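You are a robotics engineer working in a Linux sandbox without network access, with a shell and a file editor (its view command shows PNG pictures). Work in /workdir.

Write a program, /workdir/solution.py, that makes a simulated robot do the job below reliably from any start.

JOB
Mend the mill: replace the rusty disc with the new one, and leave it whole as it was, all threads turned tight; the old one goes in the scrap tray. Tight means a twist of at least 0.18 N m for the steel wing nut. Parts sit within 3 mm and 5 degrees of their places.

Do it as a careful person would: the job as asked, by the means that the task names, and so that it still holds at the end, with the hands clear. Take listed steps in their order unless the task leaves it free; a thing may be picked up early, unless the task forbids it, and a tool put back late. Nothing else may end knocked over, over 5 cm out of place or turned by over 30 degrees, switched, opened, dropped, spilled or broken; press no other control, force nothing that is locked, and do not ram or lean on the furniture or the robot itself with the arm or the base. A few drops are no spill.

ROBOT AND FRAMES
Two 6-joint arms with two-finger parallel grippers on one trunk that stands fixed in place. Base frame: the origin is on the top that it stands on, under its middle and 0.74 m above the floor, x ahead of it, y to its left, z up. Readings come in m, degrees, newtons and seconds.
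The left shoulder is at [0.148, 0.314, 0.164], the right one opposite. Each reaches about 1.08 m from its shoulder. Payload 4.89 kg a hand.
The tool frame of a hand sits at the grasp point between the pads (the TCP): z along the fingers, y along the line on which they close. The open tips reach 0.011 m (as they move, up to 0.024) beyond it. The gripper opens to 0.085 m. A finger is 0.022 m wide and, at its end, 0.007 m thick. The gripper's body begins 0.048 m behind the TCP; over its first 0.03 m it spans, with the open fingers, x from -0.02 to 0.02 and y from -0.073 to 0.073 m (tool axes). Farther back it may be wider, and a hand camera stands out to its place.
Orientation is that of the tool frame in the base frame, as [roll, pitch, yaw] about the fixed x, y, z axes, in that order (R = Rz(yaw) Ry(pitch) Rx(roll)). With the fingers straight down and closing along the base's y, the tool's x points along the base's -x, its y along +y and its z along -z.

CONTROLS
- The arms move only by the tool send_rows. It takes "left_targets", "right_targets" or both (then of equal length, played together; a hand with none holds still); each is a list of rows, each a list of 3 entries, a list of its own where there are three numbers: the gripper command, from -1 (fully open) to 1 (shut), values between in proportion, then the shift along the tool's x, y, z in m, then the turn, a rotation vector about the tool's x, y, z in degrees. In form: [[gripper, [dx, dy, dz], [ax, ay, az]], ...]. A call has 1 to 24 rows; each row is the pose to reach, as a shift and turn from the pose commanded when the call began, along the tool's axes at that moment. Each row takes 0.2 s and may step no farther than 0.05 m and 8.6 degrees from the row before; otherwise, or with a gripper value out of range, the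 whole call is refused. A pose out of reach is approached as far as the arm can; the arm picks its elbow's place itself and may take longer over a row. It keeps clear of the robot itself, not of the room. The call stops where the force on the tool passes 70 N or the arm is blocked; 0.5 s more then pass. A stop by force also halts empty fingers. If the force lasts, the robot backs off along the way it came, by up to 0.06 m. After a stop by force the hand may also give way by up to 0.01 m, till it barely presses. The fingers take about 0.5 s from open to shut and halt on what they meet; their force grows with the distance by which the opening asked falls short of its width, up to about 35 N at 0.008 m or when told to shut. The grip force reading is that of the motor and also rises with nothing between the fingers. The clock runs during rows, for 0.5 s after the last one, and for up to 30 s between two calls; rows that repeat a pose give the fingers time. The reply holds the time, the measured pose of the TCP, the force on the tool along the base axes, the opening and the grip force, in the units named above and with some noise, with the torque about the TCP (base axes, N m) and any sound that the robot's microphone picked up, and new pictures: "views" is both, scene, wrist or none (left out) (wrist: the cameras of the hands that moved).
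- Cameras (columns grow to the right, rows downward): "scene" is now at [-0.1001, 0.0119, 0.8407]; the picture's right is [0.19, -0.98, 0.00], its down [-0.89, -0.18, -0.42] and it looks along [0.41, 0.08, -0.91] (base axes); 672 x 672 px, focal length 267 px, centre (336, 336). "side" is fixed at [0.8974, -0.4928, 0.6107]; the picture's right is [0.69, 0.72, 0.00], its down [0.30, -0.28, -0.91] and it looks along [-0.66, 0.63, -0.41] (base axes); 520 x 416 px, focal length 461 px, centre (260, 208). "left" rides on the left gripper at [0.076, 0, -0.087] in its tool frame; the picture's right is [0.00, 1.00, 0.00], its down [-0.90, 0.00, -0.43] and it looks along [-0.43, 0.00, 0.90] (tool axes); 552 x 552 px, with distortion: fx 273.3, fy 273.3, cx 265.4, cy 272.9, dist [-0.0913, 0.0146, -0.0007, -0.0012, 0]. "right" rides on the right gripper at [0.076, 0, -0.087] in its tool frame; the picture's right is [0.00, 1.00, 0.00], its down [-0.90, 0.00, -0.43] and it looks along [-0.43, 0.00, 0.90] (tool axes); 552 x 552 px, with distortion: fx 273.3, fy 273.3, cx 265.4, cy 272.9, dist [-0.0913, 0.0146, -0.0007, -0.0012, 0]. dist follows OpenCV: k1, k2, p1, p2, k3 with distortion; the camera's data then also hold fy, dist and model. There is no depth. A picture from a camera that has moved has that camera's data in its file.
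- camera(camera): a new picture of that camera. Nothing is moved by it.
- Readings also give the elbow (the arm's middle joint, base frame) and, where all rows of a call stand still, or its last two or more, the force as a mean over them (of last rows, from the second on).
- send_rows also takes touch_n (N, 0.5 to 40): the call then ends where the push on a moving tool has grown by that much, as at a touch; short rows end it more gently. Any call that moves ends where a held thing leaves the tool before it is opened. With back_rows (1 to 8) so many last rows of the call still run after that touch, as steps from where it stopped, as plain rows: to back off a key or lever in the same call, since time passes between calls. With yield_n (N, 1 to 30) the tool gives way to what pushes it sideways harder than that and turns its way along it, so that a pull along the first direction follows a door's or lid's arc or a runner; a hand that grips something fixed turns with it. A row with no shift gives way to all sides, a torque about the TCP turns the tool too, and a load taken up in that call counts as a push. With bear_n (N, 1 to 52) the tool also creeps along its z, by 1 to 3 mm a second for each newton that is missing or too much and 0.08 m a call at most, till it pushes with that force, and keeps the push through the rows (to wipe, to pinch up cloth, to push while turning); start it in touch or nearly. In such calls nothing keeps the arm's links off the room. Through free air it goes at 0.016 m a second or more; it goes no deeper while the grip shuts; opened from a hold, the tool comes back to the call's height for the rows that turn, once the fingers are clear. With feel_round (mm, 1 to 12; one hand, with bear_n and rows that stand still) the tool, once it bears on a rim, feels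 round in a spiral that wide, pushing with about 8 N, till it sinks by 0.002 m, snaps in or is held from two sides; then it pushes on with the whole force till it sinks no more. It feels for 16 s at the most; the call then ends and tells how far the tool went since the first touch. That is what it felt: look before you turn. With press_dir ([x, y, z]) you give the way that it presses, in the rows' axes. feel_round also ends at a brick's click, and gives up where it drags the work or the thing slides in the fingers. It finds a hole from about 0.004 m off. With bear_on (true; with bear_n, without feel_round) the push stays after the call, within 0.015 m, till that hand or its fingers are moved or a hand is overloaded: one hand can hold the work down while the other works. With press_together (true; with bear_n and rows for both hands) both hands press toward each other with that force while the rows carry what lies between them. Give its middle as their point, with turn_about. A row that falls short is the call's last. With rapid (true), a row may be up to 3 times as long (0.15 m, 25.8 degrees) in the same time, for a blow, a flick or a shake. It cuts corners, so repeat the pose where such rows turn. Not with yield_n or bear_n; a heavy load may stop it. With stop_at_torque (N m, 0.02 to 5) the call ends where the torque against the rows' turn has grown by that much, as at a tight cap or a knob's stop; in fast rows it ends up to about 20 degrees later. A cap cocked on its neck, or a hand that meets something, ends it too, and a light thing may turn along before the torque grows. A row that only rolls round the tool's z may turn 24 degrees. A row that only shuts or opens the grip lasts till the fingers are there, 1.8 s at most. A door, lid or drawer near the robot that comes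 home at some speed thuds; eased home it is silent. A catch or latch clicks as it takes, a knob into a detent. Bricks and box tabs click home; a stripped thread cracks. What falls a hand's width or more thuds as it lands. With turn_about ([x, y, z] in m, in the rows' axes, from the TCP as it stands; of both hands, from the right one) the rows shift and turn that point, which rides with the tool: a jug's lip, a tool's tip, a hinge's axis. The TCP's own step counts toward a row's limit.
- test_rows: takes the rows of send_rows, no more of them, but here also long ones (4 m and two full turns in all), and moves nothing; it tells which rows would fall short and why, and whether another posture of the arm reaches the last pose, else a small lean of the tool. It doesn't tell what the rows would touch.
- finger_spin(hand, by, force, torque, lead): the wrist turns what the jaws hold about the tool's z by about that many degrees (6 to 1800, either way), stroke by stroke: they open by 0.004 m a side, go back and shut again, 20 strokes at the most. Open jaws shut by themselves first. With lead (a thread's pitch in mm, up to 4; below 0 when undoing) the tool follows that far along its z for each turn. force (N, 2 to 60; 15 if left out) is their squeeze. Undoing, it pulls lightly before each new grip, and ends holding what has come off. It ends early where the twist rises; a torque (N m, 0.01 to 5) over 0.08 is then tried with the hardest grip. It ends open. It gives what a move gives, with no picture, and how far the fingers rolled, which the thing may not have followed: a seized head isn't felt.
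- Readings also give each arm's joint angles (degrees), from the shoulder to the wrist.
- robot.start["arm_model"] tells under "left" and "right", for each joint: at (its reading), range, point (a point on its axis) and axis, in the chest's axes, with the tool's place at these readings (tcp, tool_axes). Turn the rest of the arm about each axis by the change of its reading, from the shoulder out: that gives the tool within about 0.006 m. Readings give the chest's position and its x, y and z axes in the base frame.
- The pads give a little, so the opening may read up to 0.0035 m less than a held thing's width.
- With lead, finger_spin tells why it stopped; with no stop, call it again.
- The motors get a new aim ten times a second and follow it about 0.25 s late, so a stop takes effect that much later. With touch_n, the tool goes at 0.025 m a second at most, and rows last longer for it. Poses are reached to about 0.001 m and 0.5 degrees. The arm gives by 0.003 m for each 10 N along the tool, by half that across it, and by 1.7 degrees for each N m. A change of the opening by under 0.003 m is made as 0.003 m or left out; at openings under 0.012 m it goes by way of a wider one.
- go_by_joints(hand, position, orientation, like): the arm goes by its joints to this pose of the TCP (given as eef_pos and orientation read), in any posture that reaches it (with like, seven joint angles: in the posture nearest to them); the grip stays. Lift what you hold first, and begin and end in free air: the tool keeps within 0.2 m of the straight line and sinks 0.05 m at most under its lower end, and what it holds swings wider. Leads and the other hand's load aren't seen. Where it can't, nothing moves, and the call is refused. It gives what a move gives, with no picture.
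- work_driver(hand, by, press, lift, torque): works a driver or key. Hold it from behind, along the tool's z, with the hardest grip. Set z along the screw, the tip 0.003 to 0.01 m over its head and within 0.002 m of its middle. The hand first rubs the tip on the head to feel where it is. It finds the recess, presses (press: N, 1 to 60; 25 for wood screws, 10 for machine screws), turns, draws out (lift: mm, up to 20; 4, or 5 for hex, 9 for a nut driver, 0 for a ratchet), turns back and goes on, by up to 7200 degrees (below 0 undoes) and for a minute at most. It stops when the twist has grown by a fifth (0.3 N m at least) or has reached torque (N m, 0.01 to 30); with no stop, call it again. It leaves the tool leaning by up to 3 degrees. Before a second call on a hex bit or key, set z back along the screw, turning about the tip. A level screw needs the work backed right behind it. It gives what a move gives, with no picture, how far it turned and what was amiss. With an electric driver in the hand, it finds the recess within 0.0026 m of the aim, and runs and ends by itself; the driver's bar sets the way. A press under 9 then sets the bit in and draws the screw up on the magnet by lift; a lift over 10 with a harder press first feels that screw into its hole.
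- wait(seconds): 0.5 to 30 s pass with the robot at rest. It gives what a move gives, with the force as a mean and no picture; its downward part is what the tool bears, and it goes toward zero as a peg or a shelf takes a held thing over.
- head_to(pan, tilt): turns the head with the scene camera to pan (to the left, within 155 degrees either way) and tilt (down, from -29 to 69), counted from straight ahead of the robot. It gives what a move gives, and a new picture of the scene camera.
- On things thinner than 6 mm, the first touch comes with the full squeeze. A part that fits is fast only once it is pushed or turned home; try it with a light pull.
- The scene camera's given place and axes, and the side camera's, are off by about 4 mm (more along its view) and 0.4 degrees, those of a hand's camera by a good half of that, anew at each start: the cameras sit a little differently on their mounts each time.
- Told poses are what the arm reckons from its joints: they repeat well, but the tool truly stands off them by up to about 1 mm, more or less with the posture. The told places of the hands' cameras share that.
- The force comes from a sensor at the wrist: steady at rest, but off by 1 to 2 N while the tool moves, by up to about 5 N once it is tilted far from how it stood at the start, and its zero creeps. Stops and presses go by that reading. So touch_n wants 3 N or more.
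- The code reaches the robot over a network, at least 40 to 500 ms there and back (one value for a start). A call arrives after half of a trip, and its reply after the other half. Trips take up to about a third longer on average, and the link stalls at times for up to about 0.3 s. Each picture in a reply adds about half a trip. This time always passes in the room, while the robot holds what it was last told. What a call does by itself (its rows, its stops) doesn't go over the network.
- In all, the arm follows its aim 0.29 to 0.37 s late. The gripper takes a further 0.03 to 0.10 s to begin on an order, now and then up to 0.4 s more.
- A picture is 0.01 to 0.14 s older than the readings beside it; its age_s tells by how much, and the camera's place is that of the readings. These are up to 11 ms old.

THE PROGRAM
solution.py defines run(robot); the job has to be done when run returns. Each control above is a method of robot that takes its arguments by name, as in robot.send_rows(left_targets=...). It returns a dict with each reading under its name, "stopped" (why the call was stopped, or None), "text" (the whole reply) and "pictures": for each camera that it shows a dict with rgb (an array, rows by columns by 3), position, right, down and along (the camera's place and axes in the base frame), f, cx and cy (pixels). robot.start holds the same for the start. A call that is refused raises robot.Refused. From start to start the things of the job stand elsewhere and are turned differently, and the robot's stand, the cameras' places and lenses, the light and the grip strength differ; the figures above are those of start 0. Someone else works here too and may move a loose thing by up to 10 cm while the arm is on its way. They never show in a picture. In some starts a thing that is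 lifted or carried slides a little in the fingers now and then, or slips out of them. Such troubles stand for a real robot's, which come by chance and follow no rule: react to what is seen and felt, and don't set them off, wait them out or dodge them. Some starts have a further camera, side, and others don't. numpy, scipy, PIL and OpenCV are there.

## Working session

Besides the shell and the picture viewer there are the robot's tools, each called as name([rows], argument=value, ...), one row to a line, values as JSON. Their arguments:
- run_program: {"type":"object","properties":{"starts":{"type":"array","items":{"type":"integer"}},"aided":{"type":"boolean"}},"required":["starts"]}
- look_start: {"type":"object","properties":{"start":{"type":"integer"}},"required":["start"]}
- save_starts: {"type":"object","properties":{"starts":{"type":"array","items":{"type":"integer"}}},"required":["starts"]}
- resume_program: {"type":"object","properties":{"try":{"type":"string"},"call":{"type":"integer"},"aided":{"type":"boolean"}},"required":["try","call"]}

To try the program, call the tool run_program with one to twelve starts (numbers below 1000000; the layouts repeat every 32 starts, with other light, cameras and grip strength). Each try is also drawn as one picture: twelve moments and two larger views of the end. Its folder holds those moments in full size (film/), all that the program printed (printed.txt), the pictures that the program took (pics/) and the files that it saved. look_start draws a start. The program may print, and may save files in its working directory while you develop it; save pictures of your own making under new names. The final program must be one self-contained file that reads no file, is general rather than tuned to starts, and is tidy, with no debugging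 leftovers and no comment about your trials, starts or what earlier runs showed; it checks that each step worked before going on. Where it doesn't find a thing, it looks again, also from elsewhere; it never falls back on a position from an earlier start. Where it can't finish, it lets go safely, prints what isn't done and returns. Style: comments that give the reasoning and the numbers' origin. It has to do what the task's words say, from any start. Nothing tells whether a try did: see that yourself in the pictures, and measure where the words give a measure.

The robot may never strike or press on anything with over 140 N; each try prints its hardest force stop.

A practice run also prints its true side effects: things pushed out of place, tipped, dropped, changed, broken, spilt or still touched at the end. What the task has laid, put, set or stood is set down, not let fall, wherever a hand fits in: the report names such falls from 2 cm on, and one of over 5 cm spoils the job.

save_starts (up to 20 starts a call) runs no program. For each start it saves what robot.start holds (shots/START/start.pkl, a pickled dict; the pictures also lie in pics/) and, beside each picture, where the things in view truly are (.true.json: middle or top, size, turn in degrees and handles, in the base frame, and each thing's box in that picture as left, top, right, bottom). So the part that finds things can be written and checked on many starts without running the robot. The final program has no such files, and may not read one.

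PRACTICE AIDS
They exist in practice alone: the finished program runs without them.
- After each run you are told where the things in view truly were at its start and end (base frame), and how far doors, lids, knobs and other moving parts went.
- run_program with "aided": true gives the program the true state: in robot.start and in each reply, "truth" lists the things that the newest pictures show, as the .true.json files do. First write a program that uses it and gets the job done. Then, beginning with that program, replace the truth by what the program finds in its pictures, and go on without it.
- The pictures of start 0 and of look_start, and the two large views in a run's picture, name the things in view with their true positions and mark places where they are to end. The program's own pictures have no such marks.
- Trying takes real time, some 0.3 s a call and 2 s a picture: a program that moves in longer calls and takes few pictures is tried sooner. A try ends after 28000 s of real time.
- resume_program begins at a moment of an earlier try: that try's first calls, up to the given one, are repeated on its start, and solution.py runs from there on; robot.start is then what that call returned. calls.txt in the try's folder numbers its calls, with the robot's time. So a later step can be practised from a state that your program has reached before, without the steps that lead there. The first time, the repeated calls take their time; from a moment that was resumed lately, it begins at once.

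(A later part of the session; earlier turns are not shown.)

```bash
cd /workdir; cat > tab.py <<'E'
import pickle, json, glob, numpy as np
for s in range(32):
    d=pickle.load(open(f'shots/{s}/start.pkl','rb'))
    th={}
    for f in sorted(glob.glob(f'shots/{s}/pics/*.true.json')):
        for t in json.load(open(f))['things']:
            th[t['name']]=t
    p=d['pictures']['scene']
    g=lambda n:(th[n].get('centre',th[n].get('top'))[:2],th[n].get('yaw')) if n in th else None
    print(s,'side' in d['pictures'],d.get('head pan, tilt'),'cam',np.round(p['position'],2),int(p['f']),'yoke',g('mill yoke'),'new',g('new disc')and g('new disc')[0],'tray',g('nix scrap'),'leaf',g('leaflet'), set(th)-{'mill yoke','new disc','nix scrap','leaflet','rusty disc','steel wing nut','hand mill crank'} or '')
E
python3 tab.py
cat > mont.py <<'E'
import sys
from PIL import Image, ImageDraw
def mont(files,out,cols,w,labels=None):
    ims=[Image.open(f).convert('RGB') for f in files]
    h=max(int(i.height*w/i.width) for i in ims)
    rows=(len(ims)+cols-1)//cols
    M=Image.new('RGB',(cols*w,rows*h))
    for k,i in enumerate(ims):
        i=i.resize((w,int(i.height*w/i.width)),Image.LANCZOS)
        ImageDraw.Draw(i).text((3,3),labels[k] if labels else files[k][-28:],fill=(0,255,0))
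        M.paste(i,((k%cols)*w,(k//cols)*h))
    M.save(out)
if __name__=='__main__':
    mont(sys.argv[4:],sys.argv[1],int(sys.argv[2]),int(sys.argv[3]))
E
mkdir -p v; python3 mont.py v/m1.png 4 480 shots/{2..17}/pics/000_scene.png
```

```text
0 True [11.2, 65.1] cam [-0.1   0.01  0.84] 266 yoke ([0.108, 0.1], 0.0) new [0.135, 0.173] tray ([0.145, -0.12], 87.0) leaf None 
1 True None cam [0.45 0.23 1.11] 820 yoke ([0.092, 0.0], 180.0) new [0.109, -0.244] tray ([0.093, 0.232], -56.0) leaf ([0.376, 0.277], -73.0) 
2 True None cam [ 0.27 -0.06  1.16] 494 yoke ([0.092, -0.1], 180.0) new [0.057, -0.188] tray ([0.168, 0.08], -84.0) leaf ([0.373, 0.174], -91.0) 
3 True None cam [-0.15  0.07  1.08] 624 yoke ([0.092, 0.1], 180.0) new [0.325, 0.02] tray ([0.038, 0.191], -73.0) leaf ([0.426, 0.418], -90.0) 
4 True None cam [ 0.03 -0.05  1.29] 509 yoke ([0.093, -0.1], -180.0) new [0.301, -0.201] tray ([0.209, 0.169], -94.0) leaf None 
5 True None cam [-0.01  0.06  1.13] 591 yoke ([0.092, 0.0], 180.0) new [0.1, -0.12] tray ([0.068, 0.186], -85.0) leaf ([0.474, 0.348], -109.0) 
6 True None cam [-0.27 -0.18  1.44] 838 yoke None new None tray None leaf ([0.434, 0.243], -87.0) 
7 True None cam [ 0.21 -0.16  1.18] 645 yoke ([0.092, 0.0], 180.0) new [0.175, -0.233] tray ([0.063, 0.211], -77.0) leaf ([0.355, 0.242], -105.0) 
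8 True None cam [ 0.26 -0.11  1.26] 773 yoke ([0.093, -0.1], -180.0) new [0.265, -0.275] tray ([0.069, 0.159], -130.0) leaf ([0.414, 0.13], -103.0) 
9 True None cam [ 0.15 -0.25  1.15] 715 yoke ([0.092, 0.0], 180.0) new [0.121, -0.167] tray ([0.047, 0.234], -126.0) leaf ([0.392, 0.259], -89.0) 
10 True None cam [-0.11 -0.12  1.16] 626 yoke ([0.093, 0.0], 180.0) new [0.164, -0.099] tray ([0.005, 0.23], -99.0) leaf ([0.367, 0.296], -70.0) 
11 True None cam [-0.31  0.16  1.4 ] 923 yoke ([0.092, 0.0], 180.0) new [0.043, -0.166] tray ([0.124, 0.234], -84.0) leaf ([0.403, 0.245], -93.0) 
12 True None cam [0.19 0.11 1.21] 603 yoke ([0.093, -0.1], -180.0) new [0.202, -0.274] tray ([0.109, 0.156], -95.0) leaf ([0.423, 0.138], -86.0) 
13 True None cam [ 0.23 -0.24  1.19] 872 yoke ([0.092, 0.1], 180.0) new [0.228, -0.031] tray ([0.046, 0.236], -51.0) leaf ([0.459, 0.321], -96.0) 
14 True None cam [-0.15  0.04  1.2 ] 718 yoke ([0.093, -0.1], -180.0) new [0.209, -0.222] tray ([0.185, 0.146], -91.0) leaf ([0.439, 0.266], -87.0) 
15 True None cam [ 0.2  -0.23  1.18] 770 yoke ([0.092, 0.0], 180.0) new [0.087, -0.189] tray ([0.081, 0.198], -108.0) leaf ([0.355, 0.341], -87.0) 
16 True None cam [0.39 0.18 1.21] 549 yoke ([0.092, 0.1], 180.0) new [0.109, -0.128] tray ([0.086, 0.211], -114.0) leaf ([0.354, 0.406], -82.0) 
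17 True None cam [ 0.25 -0.06  1.19] 663 yoke ([0.093, -0.05], -180.0) new [0.259, -0.176] tray ([0.04, 0.149], -95.0) leaf ([0.449, 0.222], -96.0) 
18 True None cam [-0.14 -0.11  1.17] 497 yoke ([0.092, 0.0], 180.0) new [0.06, -0.262] tray ([0.163, 0.164], -83.0) leaf ([0.461, 0.312], -91.0) 
19 True None cam [ 0.23 -0.05  1.25] 514 yoke ([0.092, 0.05], 180.0) new [0.024, -0.115] tray ([0.066, 0.153], -81.0) leaf ([0.372, 0.379], -97.0) 
20 True None cam [ 0.26 -0.15  1.22] 677 yoke ([0.093, -0.05], -180.0) new [0.25, -0.291] tray ([0.133, 0.13], -84.0) leaf ([0.448, 0.228], -89.0) 
21 True None cam [-0.12  0.06  1.12] 615 yoke ([0.092, 0.0], 180.0) new [0.088, -0.115] tray ([0.159, 0.134], -96.0) leaf ([0.402, 0.28], -103.0) 
22 True None cam [-0.03  0.01  1.23] 528 yoke ([0.092, 0.0], 180.0) new [0.03, -0.12] tray None leaf ([0.368, 0.323], -102.0) 
23 True None cam [0.05 0.08 1.22] 597 yoke ([0.092, 0.0], 180.0) new [0.118, -0.238] tray ([0.138, 0.22], -97.0) leaf ([0.357, 0.311], -92.0) 
24 True None cam [-0.11 -0.03  1.11] 680 yoke ([0.092, 0.0], 180.0) new [0.179, -0.194] tray ([0.157, 0.179], -124.0) leaf ([0.406, 0.235], -79.0) 
25 True None cam [ 0.13 -0.09  1.22] 502 yoke ([0.092, 0.0], 180.0) new [0.138, -0.163] tray ([0.055, 0.181], -114.0) leaf ([0.356, 0.352], -78.0) 
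26 True None cam [-0.01  0.05  1.22] 539 yoke ([0.092, 0.0], 180.0) new [0.312, -0.107] tray ([0.032, 0.175], -129.0) leaf ([0.371, 0.309], -86.0) 
27 True None cam [ 0.39 -0.08  1.12] 653 yoke ([0.092, 0.0], 180.0) new [0.243, -0.153] tray ([0.158, 0.227], -84.0) leaf ([0.431, 0.354], -101.0) 
28 True None cam [0.21 0.14 1.2 ] 519 yoke ([0.092, 0.0], 180.0) new [0.24, -0.219] tray ([0.174, 0.269], -80.0) leaf ([0.429, 0.261], -78.0) 
29 True None cam [ 0.   -0.07  1.24] 536 yoke ([0.092, 0.1], 180.0) new [0.263, 0.0] tray ([0.103, 0.268], -84.0) leaf ([0.38, 0.365], -80.0) 
30 True None cam [-0.09 -0.22  1.11] 617 yoke ([0.093, 0.0], 180.0) new [0.063, -0.128] tray ([0.072, 0.179], -85.0) leaf ([0.375, 0.251], -72.0) 
31 True None cam [ 0.04 -0.06  1.11] 542 yoke ([0.092, 0.0], -180.0) new [0.169, -0.115] tray ([0.059, 0.191], -98.0) leaf ([0.421, 0.235], -85.0) 
```

View /workdir/v/m1.png

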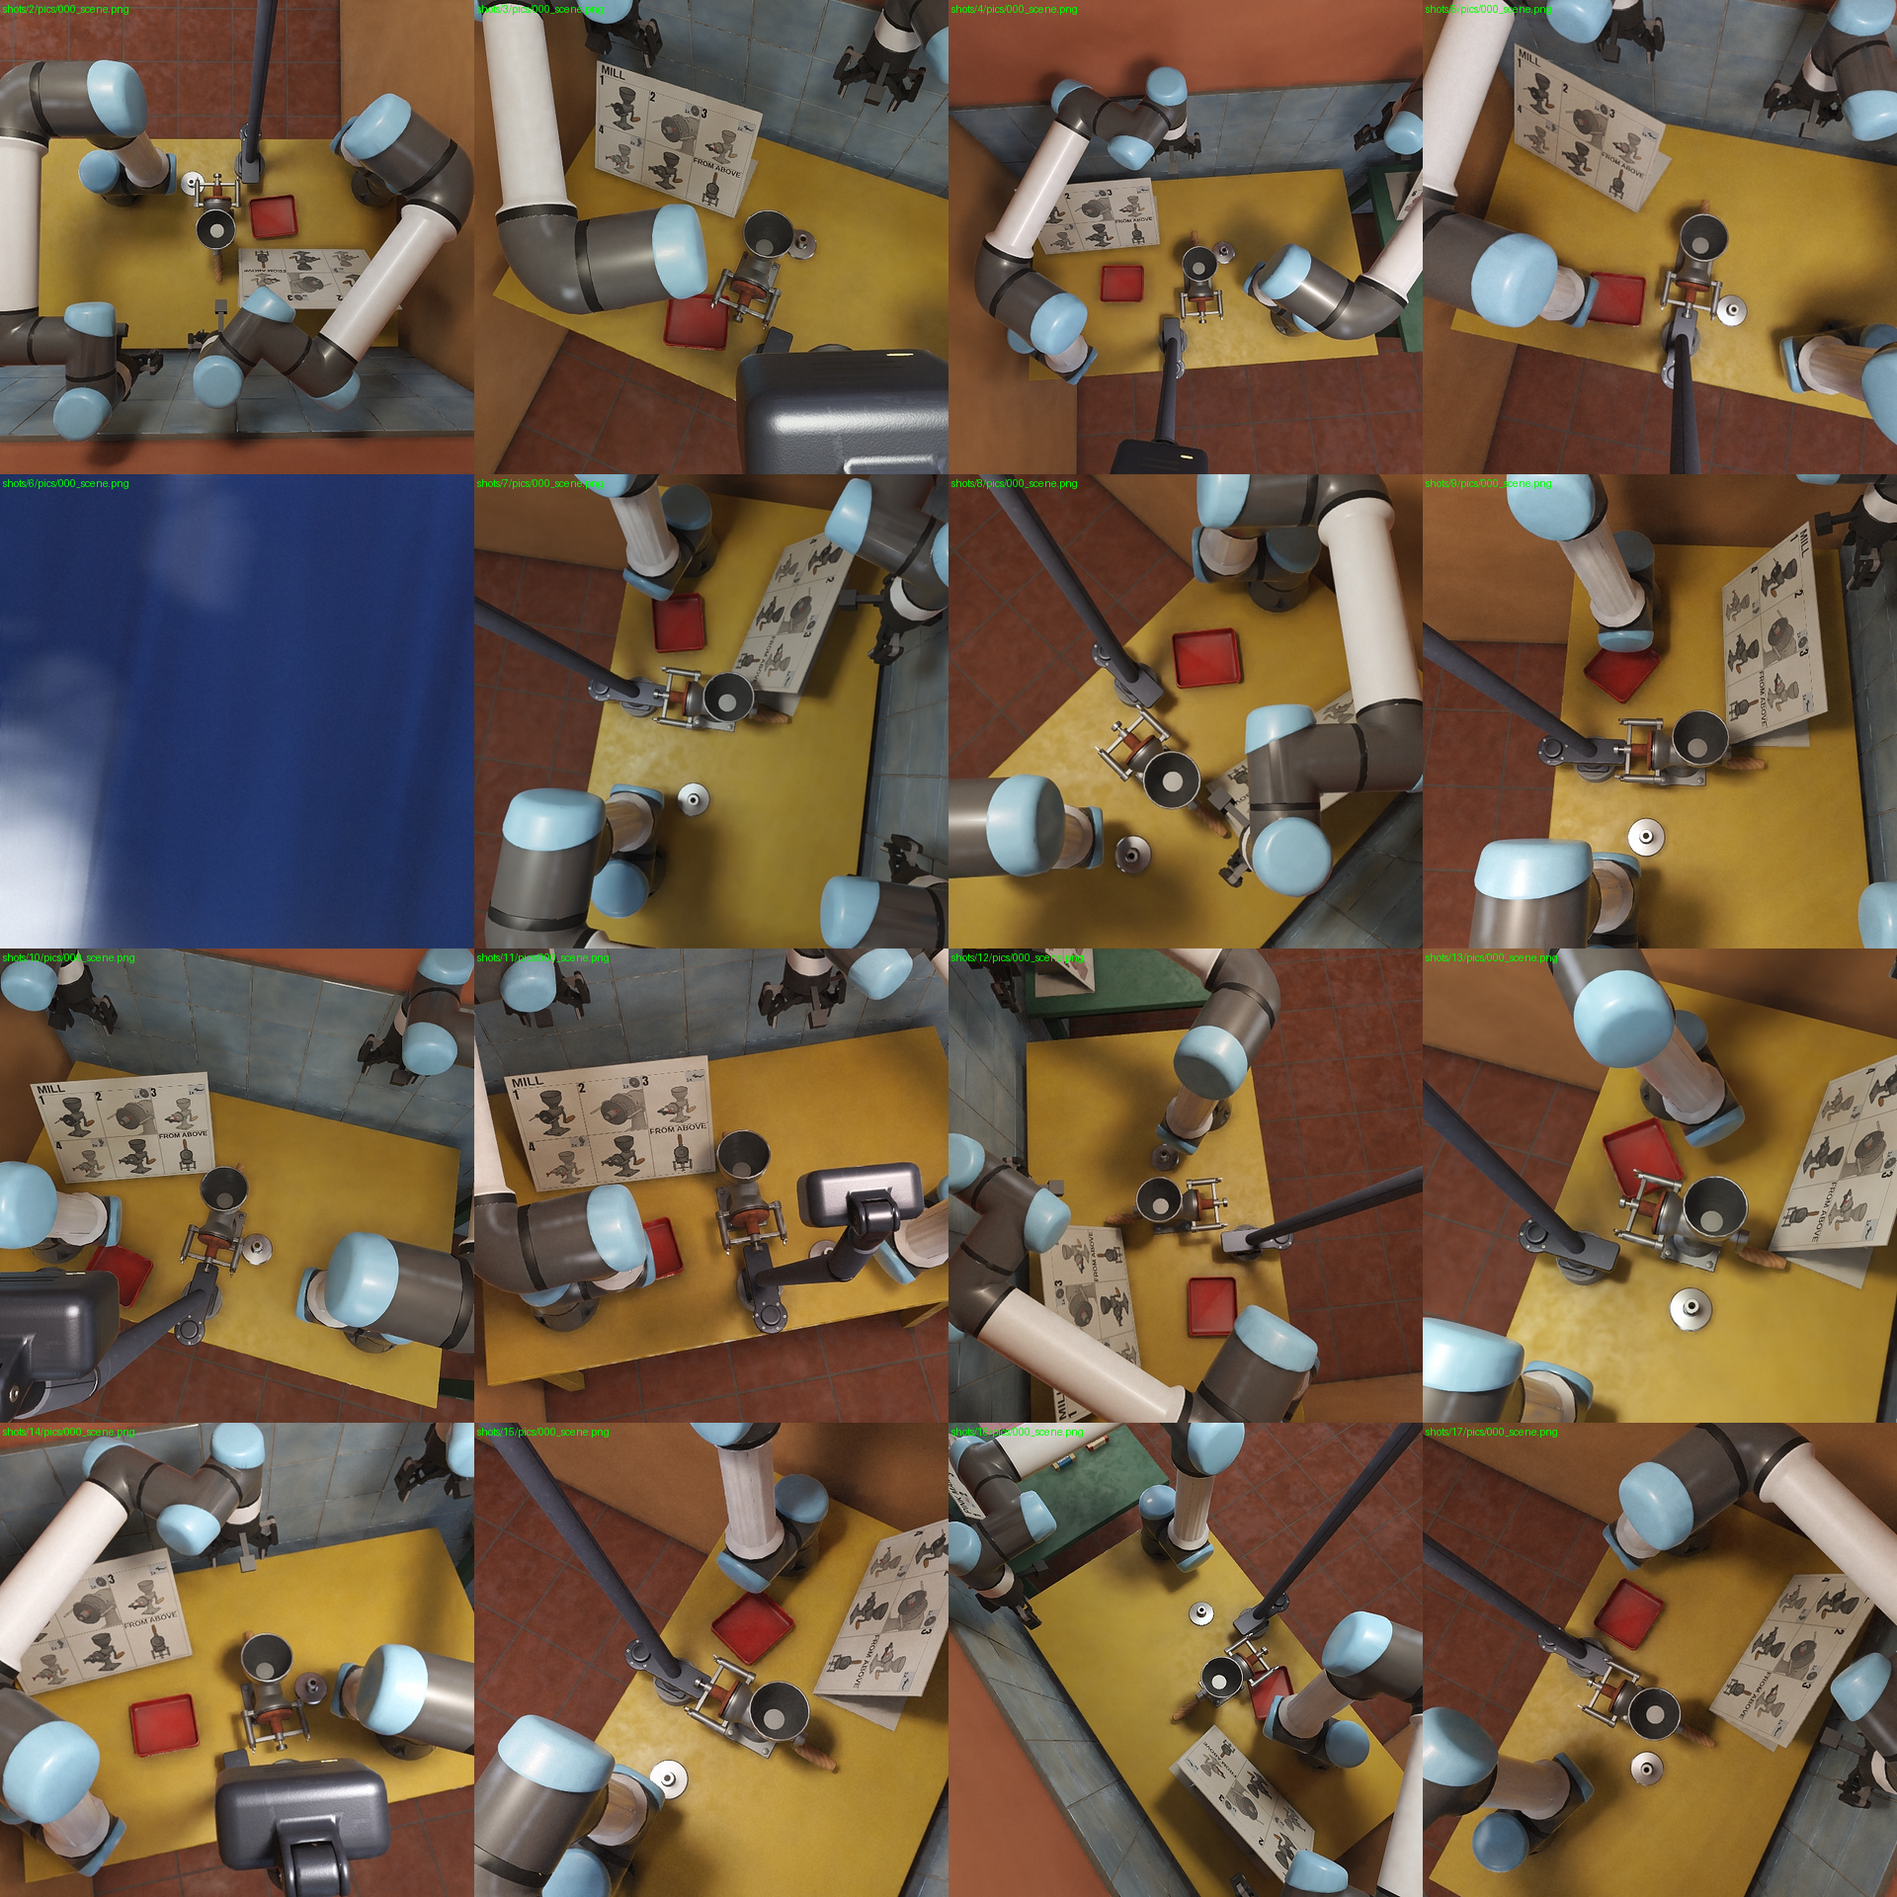

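```bash
cd /workdir; python3 mont.py v/m2.png 4 480 shots/{1..16}/pics/000_side.png
python3 - <<'E'
from PIL import Image
a=Image.open('/workdir/shots/11/pics/000_scene.png').crop((30,140,360,350)).resize((1650,1050),Image.LANCZOS);a.save('/workdir/v/leaf.png')
a=Image.open('/workdir/shots/13/pics/000_scene.png').crop((150,230,550,560)).resize((1400,1155),Image.LANCZOS);a.save('/workdir/v/z13.png')
E
```

```text
(no output)
```

View /workdir/v/m2.png

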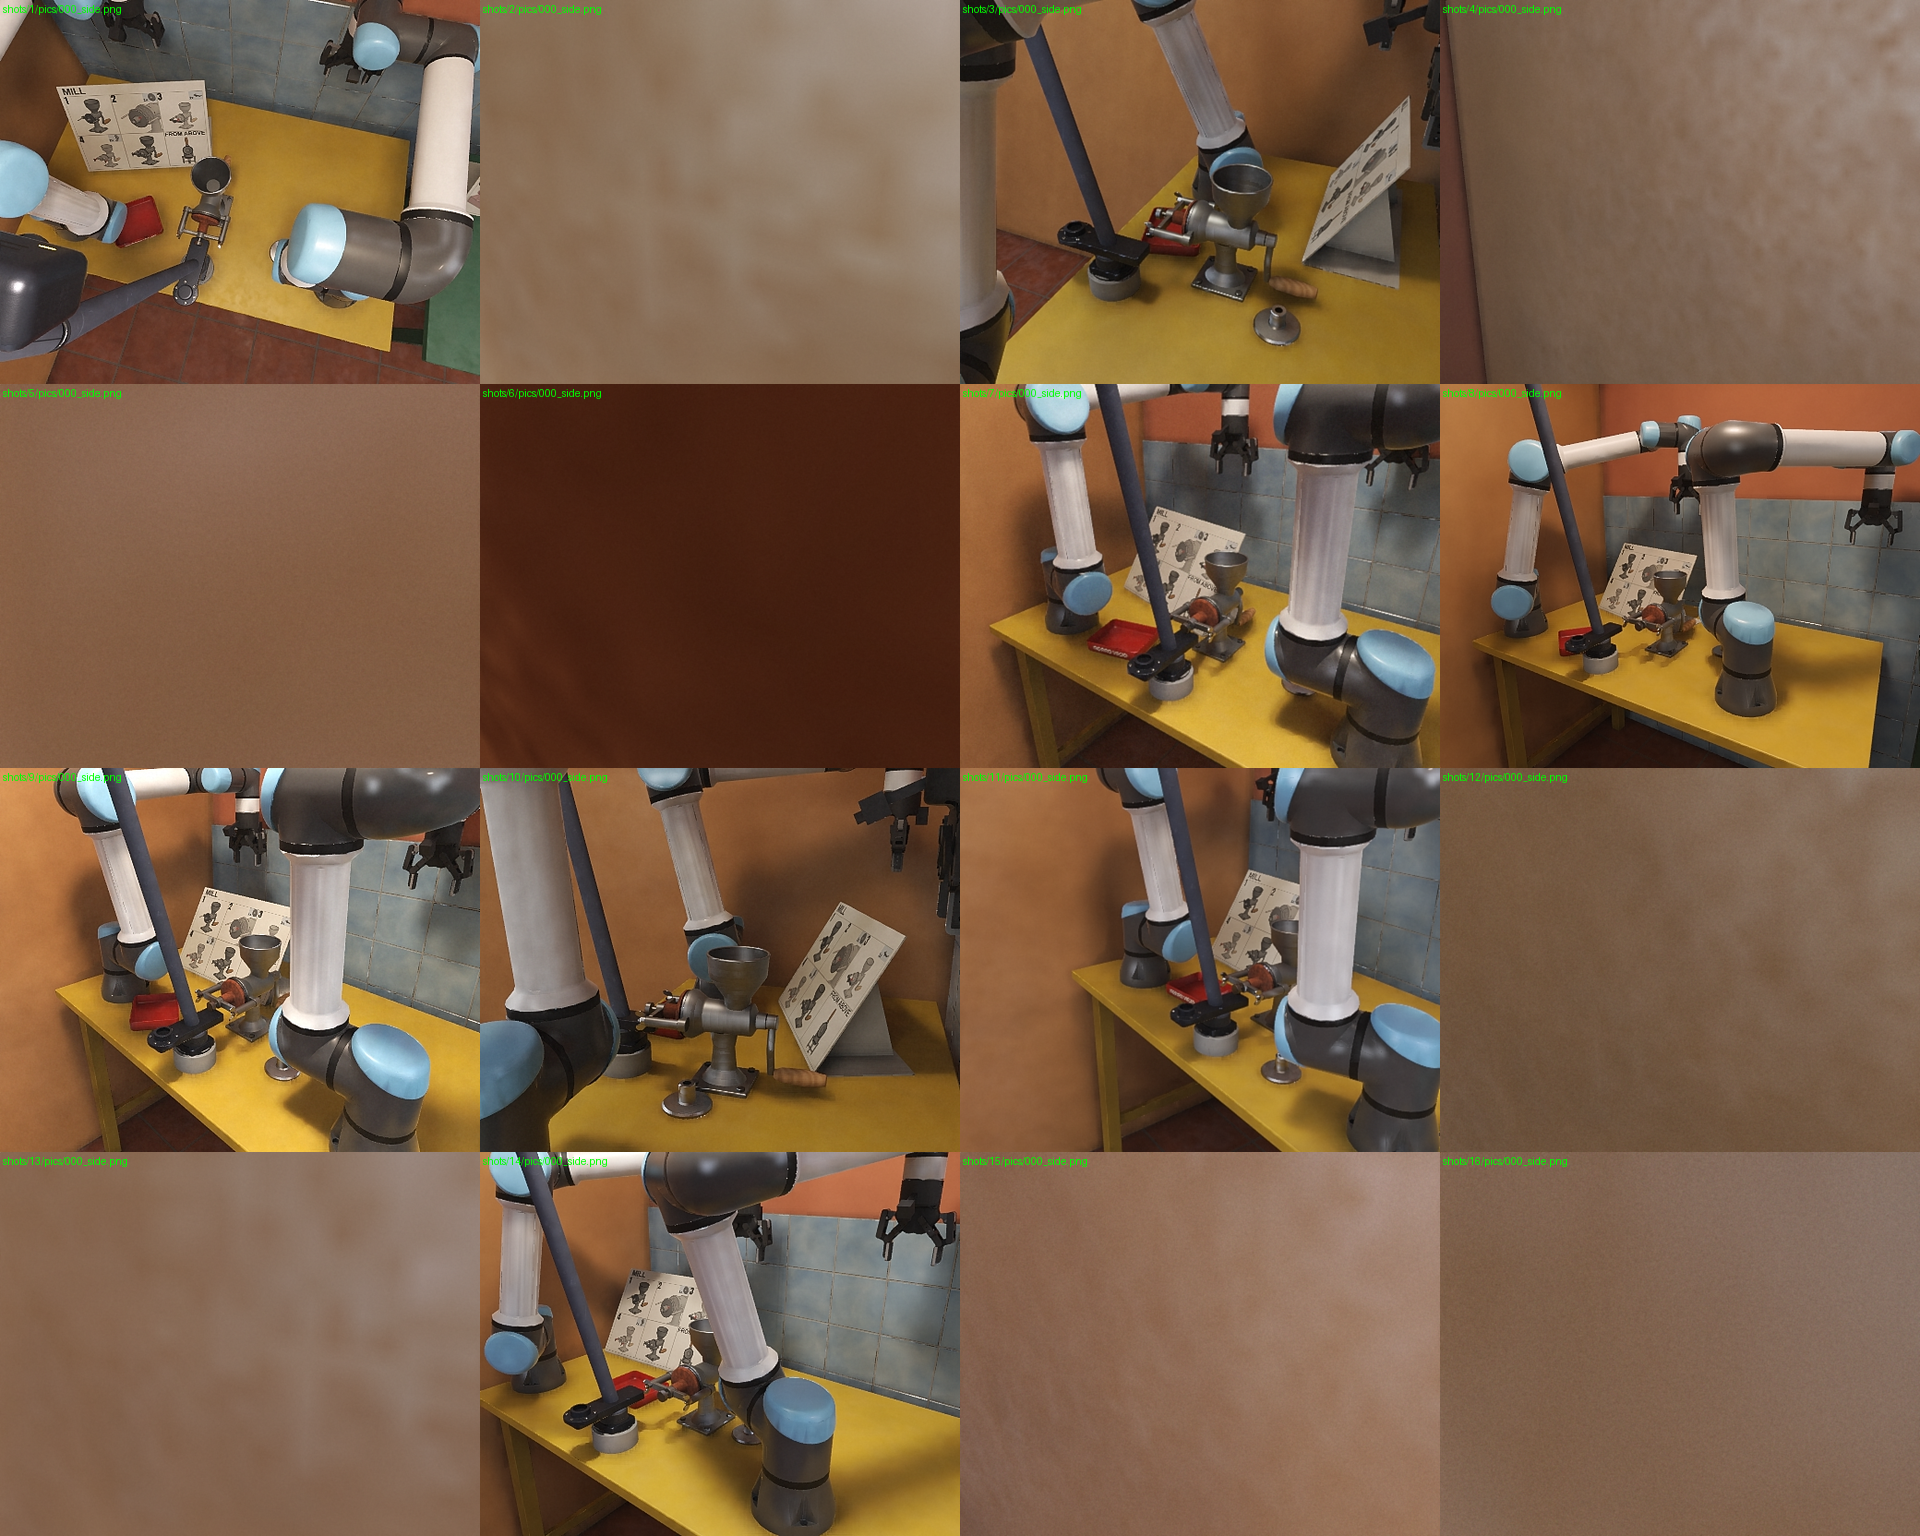

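View /workdir/v/leaf.png

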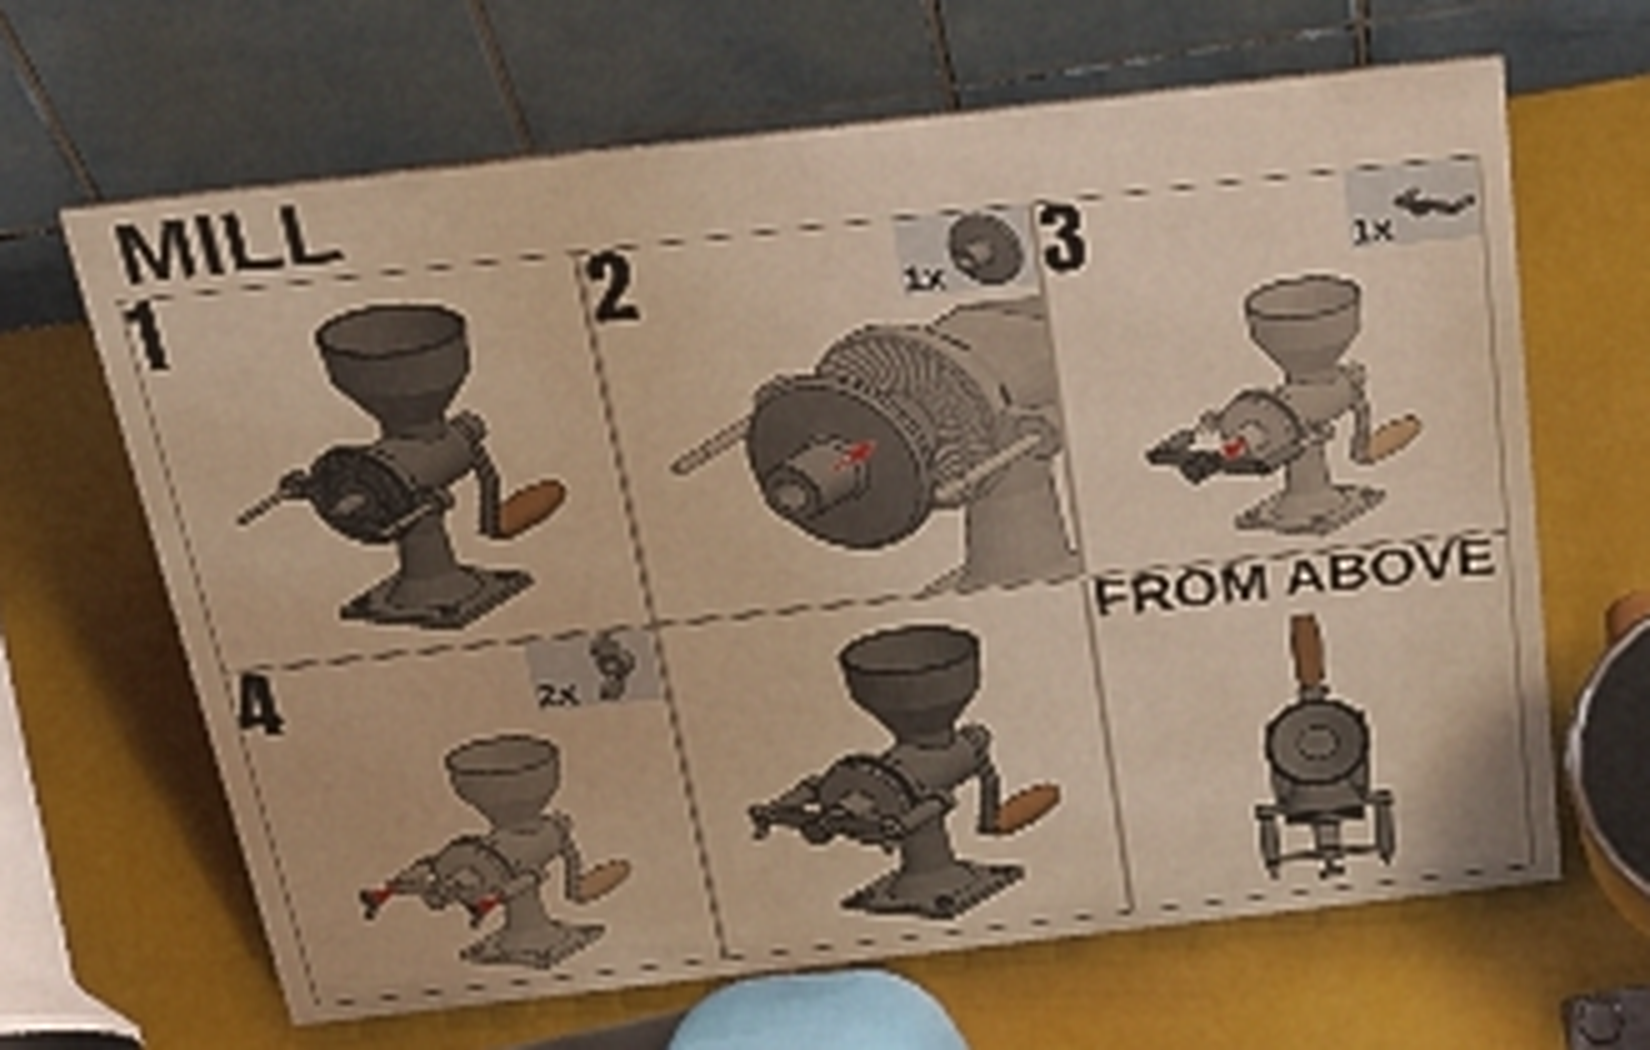

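View /workdir/v/z13.png

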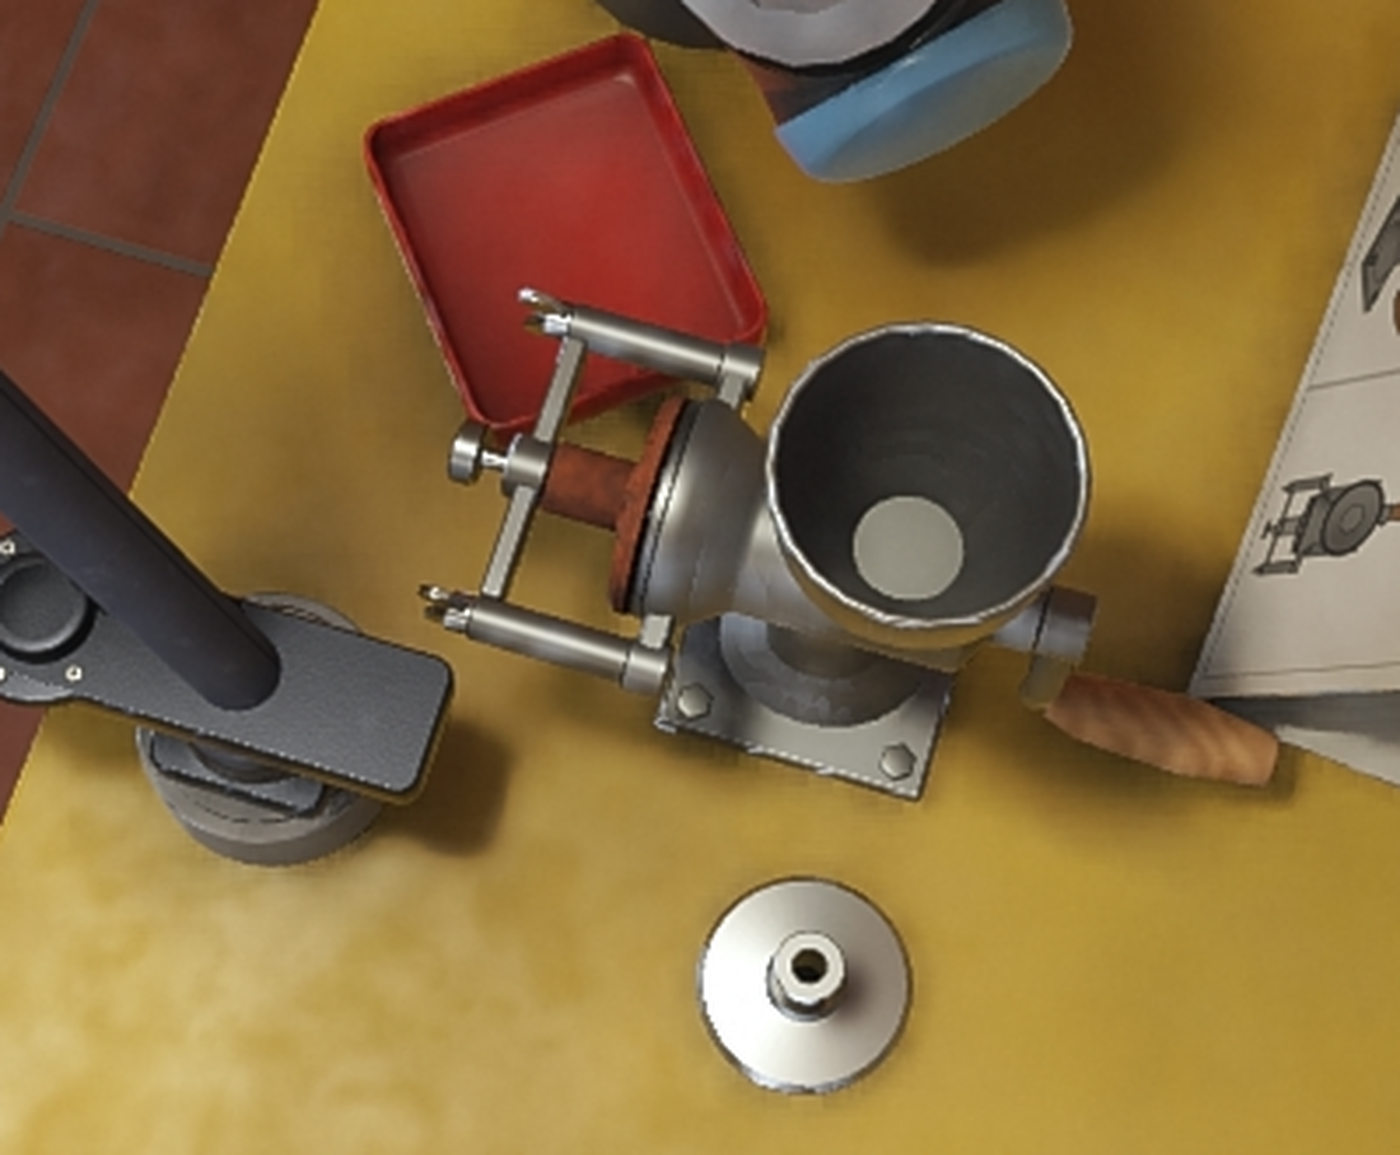

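save_starts(starts=[32,33,34,38,64,96,128,160,51,83,1000,1001,1002,50003,50004,777777,999999,123456,4321,65])

```text
shots/32: start.pkl, pics/000_scene.true.json, pics/000_right.true.json, pics/000_left.true.json, pics/000_side.true.json
shots/33: start.pkl, pics/000_scene.true.json, pics/000_right.true.json, pics/000_left.true.json, pics/000_side.true.json
shots/34: start.pkl, pics/000_scene.true.json, pics/000_right.true.json, pics/000_left.true.json, pics/000_side.true.json
shots/38: start.pkl, pics/000_scene.true.json, pics/000_right.true.json, pics/000_left.true.json, pics/000_side.true.json
shots/64: start.pkl, pics/000_scene.true.json, pics/000_right.true.json, pics/000_left.true.json, pics/000_side.true.json
shots/96: start.pkl, pics/000_scene.true.json, pics/000_right.true.json, pics/000_left.true.json, pics/000_side.true.json
shots/128: start.pkl, pics/000_scene.true.json, pics/000_right.true.json, pics/000_left.true.json, pics/000_side.true.json
shots/160: start.pkl, pics/000_scene.true.json, pics/000_right.true.json, pics/000_left.true.json, pics/000_side.true.json
shots/51: start.pkl, pics/000_scene.true.json, pics/000_right.true.json, pics/000_left.true.json, pics/000_side.true.json
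shots/83: start.pkl, pics/000_scene.true.json, pics/000_right.true.json, pics/000_left.true.json, pics/000_side.true.json
shots/1000: start.pkl, pics/000_scene.true.json, pics/000_right.true.json, pics/000_left.true.json, pics/000_side.true.json
shots/1001: start.pkl, pics/000_scene.true.json, pics/000_right.true.json, pics/000_left.true.json, pics/000_side.true.json
shots/1002: start.pkl, pics/000_scene.true.json, pics/000_right.true.json, pics/000_left.true.json, pics/000_side.true.json
shots/50003: start.pkl, pics/000_scene.true.json, pics/000_right.true.json, pics/000_left.true.json, pics/000_side.true.json
shots/50004: start.pkl, pics/000_scene.true.json, pics/000_right.true.json, pics/000_left.true.json, pics/000_side.true.json
shots/777777: start.pkl, pics/000_scene.true.json, pics/000_right.true.json, pics/000_left.true.json, pics/000_side.true.json
shots/999999: start.pkl, pics/000_scene.true.json, pics/000_right.true.json, pics/000_left.true.json, pics/000_side.true.json
shots/123456: start.pkl, pics/000_scene.true.json, pics/000_right.true.json, pics/000_left.true.json, pics/000_side.true.json
shots/4321: start.pkl, pics/000_scene.true.json, pics/000_right.true.json, pics/000_left.true.json, pics/000_side.true.json
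shots/65: start.pkl, pics/000_scene.true.json, pics/000_right.true.json, pics/000_left.true.json, pics/000_side.true.json
```

```bash
cd /workdir; cat > tab.py <<'E'
import pickle, json, glob, sys, numpy as np
for s in map(int,sys.argv[1:]):
    d=pickle.load(open(f'shots/{s}/start.pkl','rb'))
    th={}
    for f in sorted(glob.glob(f'shots/{s}/pics/*.true.json')):
        for t in json.load(open(f))['things']:
            th[t['name']]=t
    p=d['pictures']['scene']
    g=lambda n:(th[n].get('centre',th[n].get('top'))[:2],th[n].get('yaw')) if n in th else None
    print(s,s%32,'side' in d['pictures'],d.get('head pan, tilt'),'cam',np.round(p['position'],2),int(p['f']),'yoke',g('mill yoke'),'new',g('new disc')and g('new disc')[0],'tray',g('nix scrap'),'leaf',g('leaflet'),d['pictures']['right']['rgb'].shape[0],d['pictures']['right']['f'])
E
python3 tab.py 32 33 34 38 64 96 128 160 51 83 1000 1001 1002 50003 50004 777777 999999 123456 4321 65
```

```text
32 0 True [-2.3, 68.5] cam [-0.1  -0.    0.84] 266 yoke ([0.108, 0.1], 0.0) new [0.135, 0.173] tray ([0.145, -0.12], 87.0) leaf None 552 273.3
33 1 True None cam [-0.14 -0.05  1.13] 665 yoke ([0.092, 0.0], 180.0) new [0.109, -0.244] tray ([0.093, 0.232], -56.0) leaf ([0.376, 0.277], -73.0) 552 273.3
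34 2 True None cam [0.4  0.01 1.13] 866 yoke ([0.092, -0.1], 180.0) new [0.057, -0.188] tray ([0.168, 0.08], -84.0) leaf ([0.373, 0.174], -91.0) 552 273.3
38 6 True None cam [ 0.15 -0.2   1.16] 622 yoke ([0.092, 0.0], 180.0) new [0.093, -0.184] tray ([0.022, 0.142], -92.0) leaf ([0.434, 0.243], -87.0) 552 273.3
64 0 True [2.9, 67.6] cam [-0.1   0.    0.84] 278 yoke ([0.108, 0.1], 0.0) new [0.135, 0.173] tray ([0.145, -0.12], 87.0) leaf None 552 273.3
96 0 True [-2.8, 71.7] cam [-0.11 -0.    0.83] 285 yoke ([0.108, 0.1], 0.0) new [0.135, 0.173] tray ([0.145, -0.12], 87.0) leaf None 552 273.3
128 0 True [9.6, 71.6] cam [-0.11  0.01  0.83] 326 yoke ([0.108, 0.1], 0.0) new [0.135, 0.173] tray ([0.145, -0.12], 87.0) leaf None 552 273.3
160 0 True [14.5, 66.7] cam [-0.1   0.01  0.84] 308 yoke ([0.108, 0.1], 0.0) new [0.135, 0.173] tray ([0.145, -0.12], 87.0) leaf None 552 273.3
51 19 True None cam [ 0.17 -0.01  1.27] 501 yoke ([0.092, 0.05], 180.0) new [0.024, -0.115] tray ([0.066, 0.153], -81.0) leaf ([0.372, 0.379], -97.0) 552 273.3
83 19 True None cam [ 0.   -0.18  1.19] 714 yoke ([0.092, 0.05], 180.0) new [0.024, -0.115] tray ([0.066, 0.153], -81.0) leaf ([0.372, 0.379], -97.0) 552 273.3
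1000 8 True None cam [ 0.13 -0.03  1.24] 657 yoke ([0.092, -0.1], 180.0) new [0.265, -0.275] tray ([0.069, 0.159], -130.0) leaf ([0.414, 0.13], -103.0) 552 273.3
1001 9 True None cam [ 0.13 -0.1   1.2 ] 527 yoke ([0.092, 0.0], 180.0) new [0.121, -0.167] tray ([0.047, 0.234], -126.0) leaf ([0.392, 0.259], -89.0) 552 273.3
1002 10 True None cam [-0.13 -0.2   1.13] 711 yoke ([0.093, 0.0], 180.0) new [0.164, -0.099] tray ([0.005, 0.23], -99.0) leaf ([0.361, 0.295], -71.0) 552 273.3
50003 19 True None cam [-0.02 -0.02  1.23] 490 yoke ([0.092, 0.05], 180.0) new [0.024, -0.115] tray ([0.066, 0.153], -81.0) leaf ([0.372, 0.379], -97.0) 552 273.3
50004 20 True None cam [-0.18 -0.15  1.12] 596 yoke ([0.093, -0.05], -180.0) new [0.25, -0.291] tray ([0.133, 0.13], -84.0) leaf ([0.448, 0.228], -89.0) 552 273.3
777777 17 True None cam [ 0.18 -0.15  1.25] 593 yoke ([0.093, -0.05], -180.0) new [0.259, -0.176] tray ([0.04, 0.149], -95.0) leaf ([0.449, 0.222], -96.0) 552 273.3
999999 31 True None cam [-0.07 -0.14  1.02] 644 yoke ([0.092, 0.0], 180.0) new [0.169, -0.115] tray ([0.059, 0.191], -98.0) leaf ([0.421, 0.235], -85.0) 552 273.3
123456 0 True [13.1, 68.8] cam [-0.11  0.01  0.84] 289 yoke ([0.108, 0.1], 0.0) new [0.135, 0.173] tray ([0.145, -0.12], 87.0) leaf None 552 273.3
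4321 1 True [0.6, 68.8] cam [-0.1   0.    0.84] 320 yoke ([0.092, 0.0], 180.0) new [0.109, -0.244] tray ([0.093, 0.232], -56.0) leaf ([0.376, 0.277], -73.0) 552 273.3
65 1 True None cam [-0.1  -0.16  1.13] 535 yoke ([0.092, 0.0], 180.0) new [0.109, -0.244] tray ([0.093, 0.232], -56.0) leaf ([0.376, 0.277], -73.0) 552 273.3
```

```bash
cd /workdir; cat > kin.py <<'E'
import numpy as np
from scipy.spatial.transform import Rotation as Rot
class Kin:
    def __init__(s,start,hand):
        m=start['arm_model'][hand]
        s.c=np.array(start['chest position'],float); s.A=np.array(start['chest axes'],float).T
        s.at=np.array(m['at'],float); s.rng=np.array(m['range'],float)
        s.P=np.array(m['point'],float)@s.A.T+s.c; s.W=np.array(m['axis'],float)@s.A.T
        s.p0=s.A@np.array(m['tcp'])+s.c; s.R0=s.A@np.array(m['tool_axes']).T
        s.J=[i for i in range(7) if s.rng[i,1]>s.rng[i,0]]
        for i in s.J: s.W[i]/=np.linalg.norm(s.W[i])
    def fk(s,q,full=False):
        R=np.eye(3);t=np.zeros(3);pts=[];axs=[]
        for i in s.J:
            p=R@s.P[i]+t;w=R@s.W[i];pts.append(p);axs.append(w)
            Q=Rot.from_rotvec(w*np.radians(q[i]-s.at[i])).as_matrix()
            R=Q@R;t=Q@(t-p)+p
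        if full: return R@s.p0+t,R@s.R0,np.array(pts),np.array(axs)
        return R@s.p0+t,R@s.R0
    def ik(s,p,R,q0,it=100):
        q=np.array(q0,float)
        for _ in range(it):
            pp,RR,P,W=s.fk(q,True)
            e=np.r_[p-pp,0.3*Rot.from_matrix(R@RR.T).as_rotvec()]
            if np.linalg.norm(e)<1e-5: return q
            J=np.vstack([np.cross(W,pp-P).T,0.3*W.T])
            d=np.degrees(J.T@np.linalg.solve(J@J.T+1e-5*np.eye(6),e))
            d*=min(1,15/np.abs(d).max())
            q[s.J]+=d
        return None
    def all_ik(s,p,R,n=60,seed=0):
        r=np.random.default_rng(seed);out=[]
        for _ in range(n):
            q=s.ik(p,R,r.uniform(s.rng[:,0],s.rng[:,1]))
            if q is None: continue
            mid=s.rng.mean(1); q=(q-mid+180)%360-180+mid
            if not any(np.abs(q-o).max()<1 for o in out): out.append(q)
        return out
    def ok(s,q): return bool(np.all(q>=s.rng[:,0]-1e-6) and np.all(q<=s.rng[:,1]+1e-6))
def frame(z,x):
    z=np.array(z,float);z/=np.linalg.norm(z);x=np.array(x,float);x-=z*(x@z);x/=np.linalg.norm(x)
    return np.column_stack([x,np.cross(z,x),z])
E
python3 - <<'E'
import pickle,numpy as np
from kin import *
np.set_printoptions(precision=3,suppress=True,linewidth=200)
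d=pickle.load(open('shots/1/start.pkl','rb'))
for hand in('left','right'):
    k=Kin(d,hand)
    print(hand,k.fk(np.zeros(7),True))
    for z,x in(([1,0,0],[0,0,1]),([-1,0,0],[0,0,1]),([0,0,-1],[-1,0,0])):
      for y in (-0.16,-0.06,0.06,0.16):
        for q in k.all_ik(np.array([0.066 if z[0]>=0 else 0.134,y,0.125]),frame(z,x),30):
            if k.ok(q): print(hand,z,y,q.round(0))
E
```

```text
left (array([0.16 , 0.044, 0.981]), array([[-1.,  0.,  0.],
       [-0.,  0., -1.],
       [-0., -1., -0.]]), array([[0.06 , 0.42 , 0.164],
       [0.06 , 0.282, 0.164],
       [0.06 , 0.413, 0.589],
       [0.06 , 0.413, 0.981],
       [0.06 , 0.286, 0.981],
       [0.16 , 0.186, 0.981]]), array([[ 0.,  0., -1.],
       [-0.,  1.,  0.],
       [-0.,  1.,  0.],
       [ 0., -1., -0.],
       [ 1.,  0.,  0.],
       [-0.,  1.,  0.]]))
left [1, 0, 0] -0.06 [102.  36.   0. 101.  46. 168.  -0.]
left [1, 0, 0] 0.06 [105.  26.   0. 119.  55. 165.  -0.]
left [1, 0, 0] 0.16 [110.  18.   0. 133.  61. 160.   0.]
left [-1, 0, 0] -0.16 [50. 49.  0. 75. 34. 40.  0.]
left [-1, 0, 0] -0.06 [43. 40.  0. 93. 43. 47.  0.]
left [-1, 0, 0] 0.06 [ 32.  30.   0. 111.  51.  58.   0.]
left [-1, 0, 0] 0.16 [ 20.  24.   0. 123.  57.  70.   0.]
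left [0, 0, -1] -0.16 [ 76.  18.   0. 103. 121.  90.  76.]
left [0, 0, -1] -0.06 [ 73.   5.   0. 119. 124.  90.  73.]
left [0, 0, -1] -0.06 [  73.   29.    0.   86.  -65.  -90. -107.]
left [0, 0, -1] 0.06 [ 67. -13.   0. 136. 123.  90.  67.]
left [0, 0, -1] 0.06 [  67.   14.    0.  108.  -58.  -90. -113.]
left [0, 0, -1] 0.16 [ 58. -34.   0. 147. 112.  90.  58.]
left [0, 0, -1] 0.16 [  58.   -0.    0.  125.  -56.  -90. -122.]
right (array([ 0.16 , -0.044,  0.981]), array([[-1., -0., -0.],
       [-0.,  0.,  1.],
       [-0.,  1., -0.]]), array([[ 0.06 , -0.42 ,  0.164],
       [ 0.06 , -0.282,  0.164],
       [ 0.06 , -0.413,  0.589],
       [ 0.06 , -0.413,  0.981],
       [ 0.06 , -0.286,  0.981],
       [ 0.16 , -0.186,  0.981]]), array([[ 0.,  0.,  1.],
       [-0.,  1.,  0.],
       [-0.,  1.,  0.],
       [ 0., -1., -0.],
       [-1., -0., -0.],
       [-0.,  1., -0.]]))
right [1, 0, 0] -0.16 [110.  18.   0. 133.  61. 160.   0.]
right [1, 0, 0] -0.06 [105.  26.   0. 119.  55. 165.   0.]
right [1, 0, 0] 0.06 [102.  36.   0. 101.  46. 168.   0.]
right [-1, 0, 0] -0.16 [ 20.  24.   0. 123.  57.  70.   0.]
right [-1, 0, 0] -0.06 [ 32.  30.   0. 111.  51.  58.   0.]
right [-1, 0, 0] 0.06 [43. 40.  0. 93. 43. 47.  0.]
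right [-1, 0, 0] 0.16 [50. 49.  0. 75. 34. 40.  0.]
right [0, 0, -1] -0.16 [ 58. -34.   0. 147. 112.  90.  58.]
right [0, 0, -1] -0.16 [  58.   -0.    0.  125.  -55.  -90. -122.]
right [0, 0, -1] -0.06 [ 67. -13.   0. 136. 123.  90.  67.]
right [0, 0, -1] -0.06 [  67.   14.    0.  108.  -58.  -90. -113.]
right [0, 0, -1] 0.06 [ 73.   5.   0. 119. 124.  90.  73.]
right [0, 0, -1] 0.06 [  73.   29.    0.   86.  -65.  -90. -107.]
right [0, 0, -1] 0.16 [ 76.  18.   0. 103. 121.  90.  76.]
```

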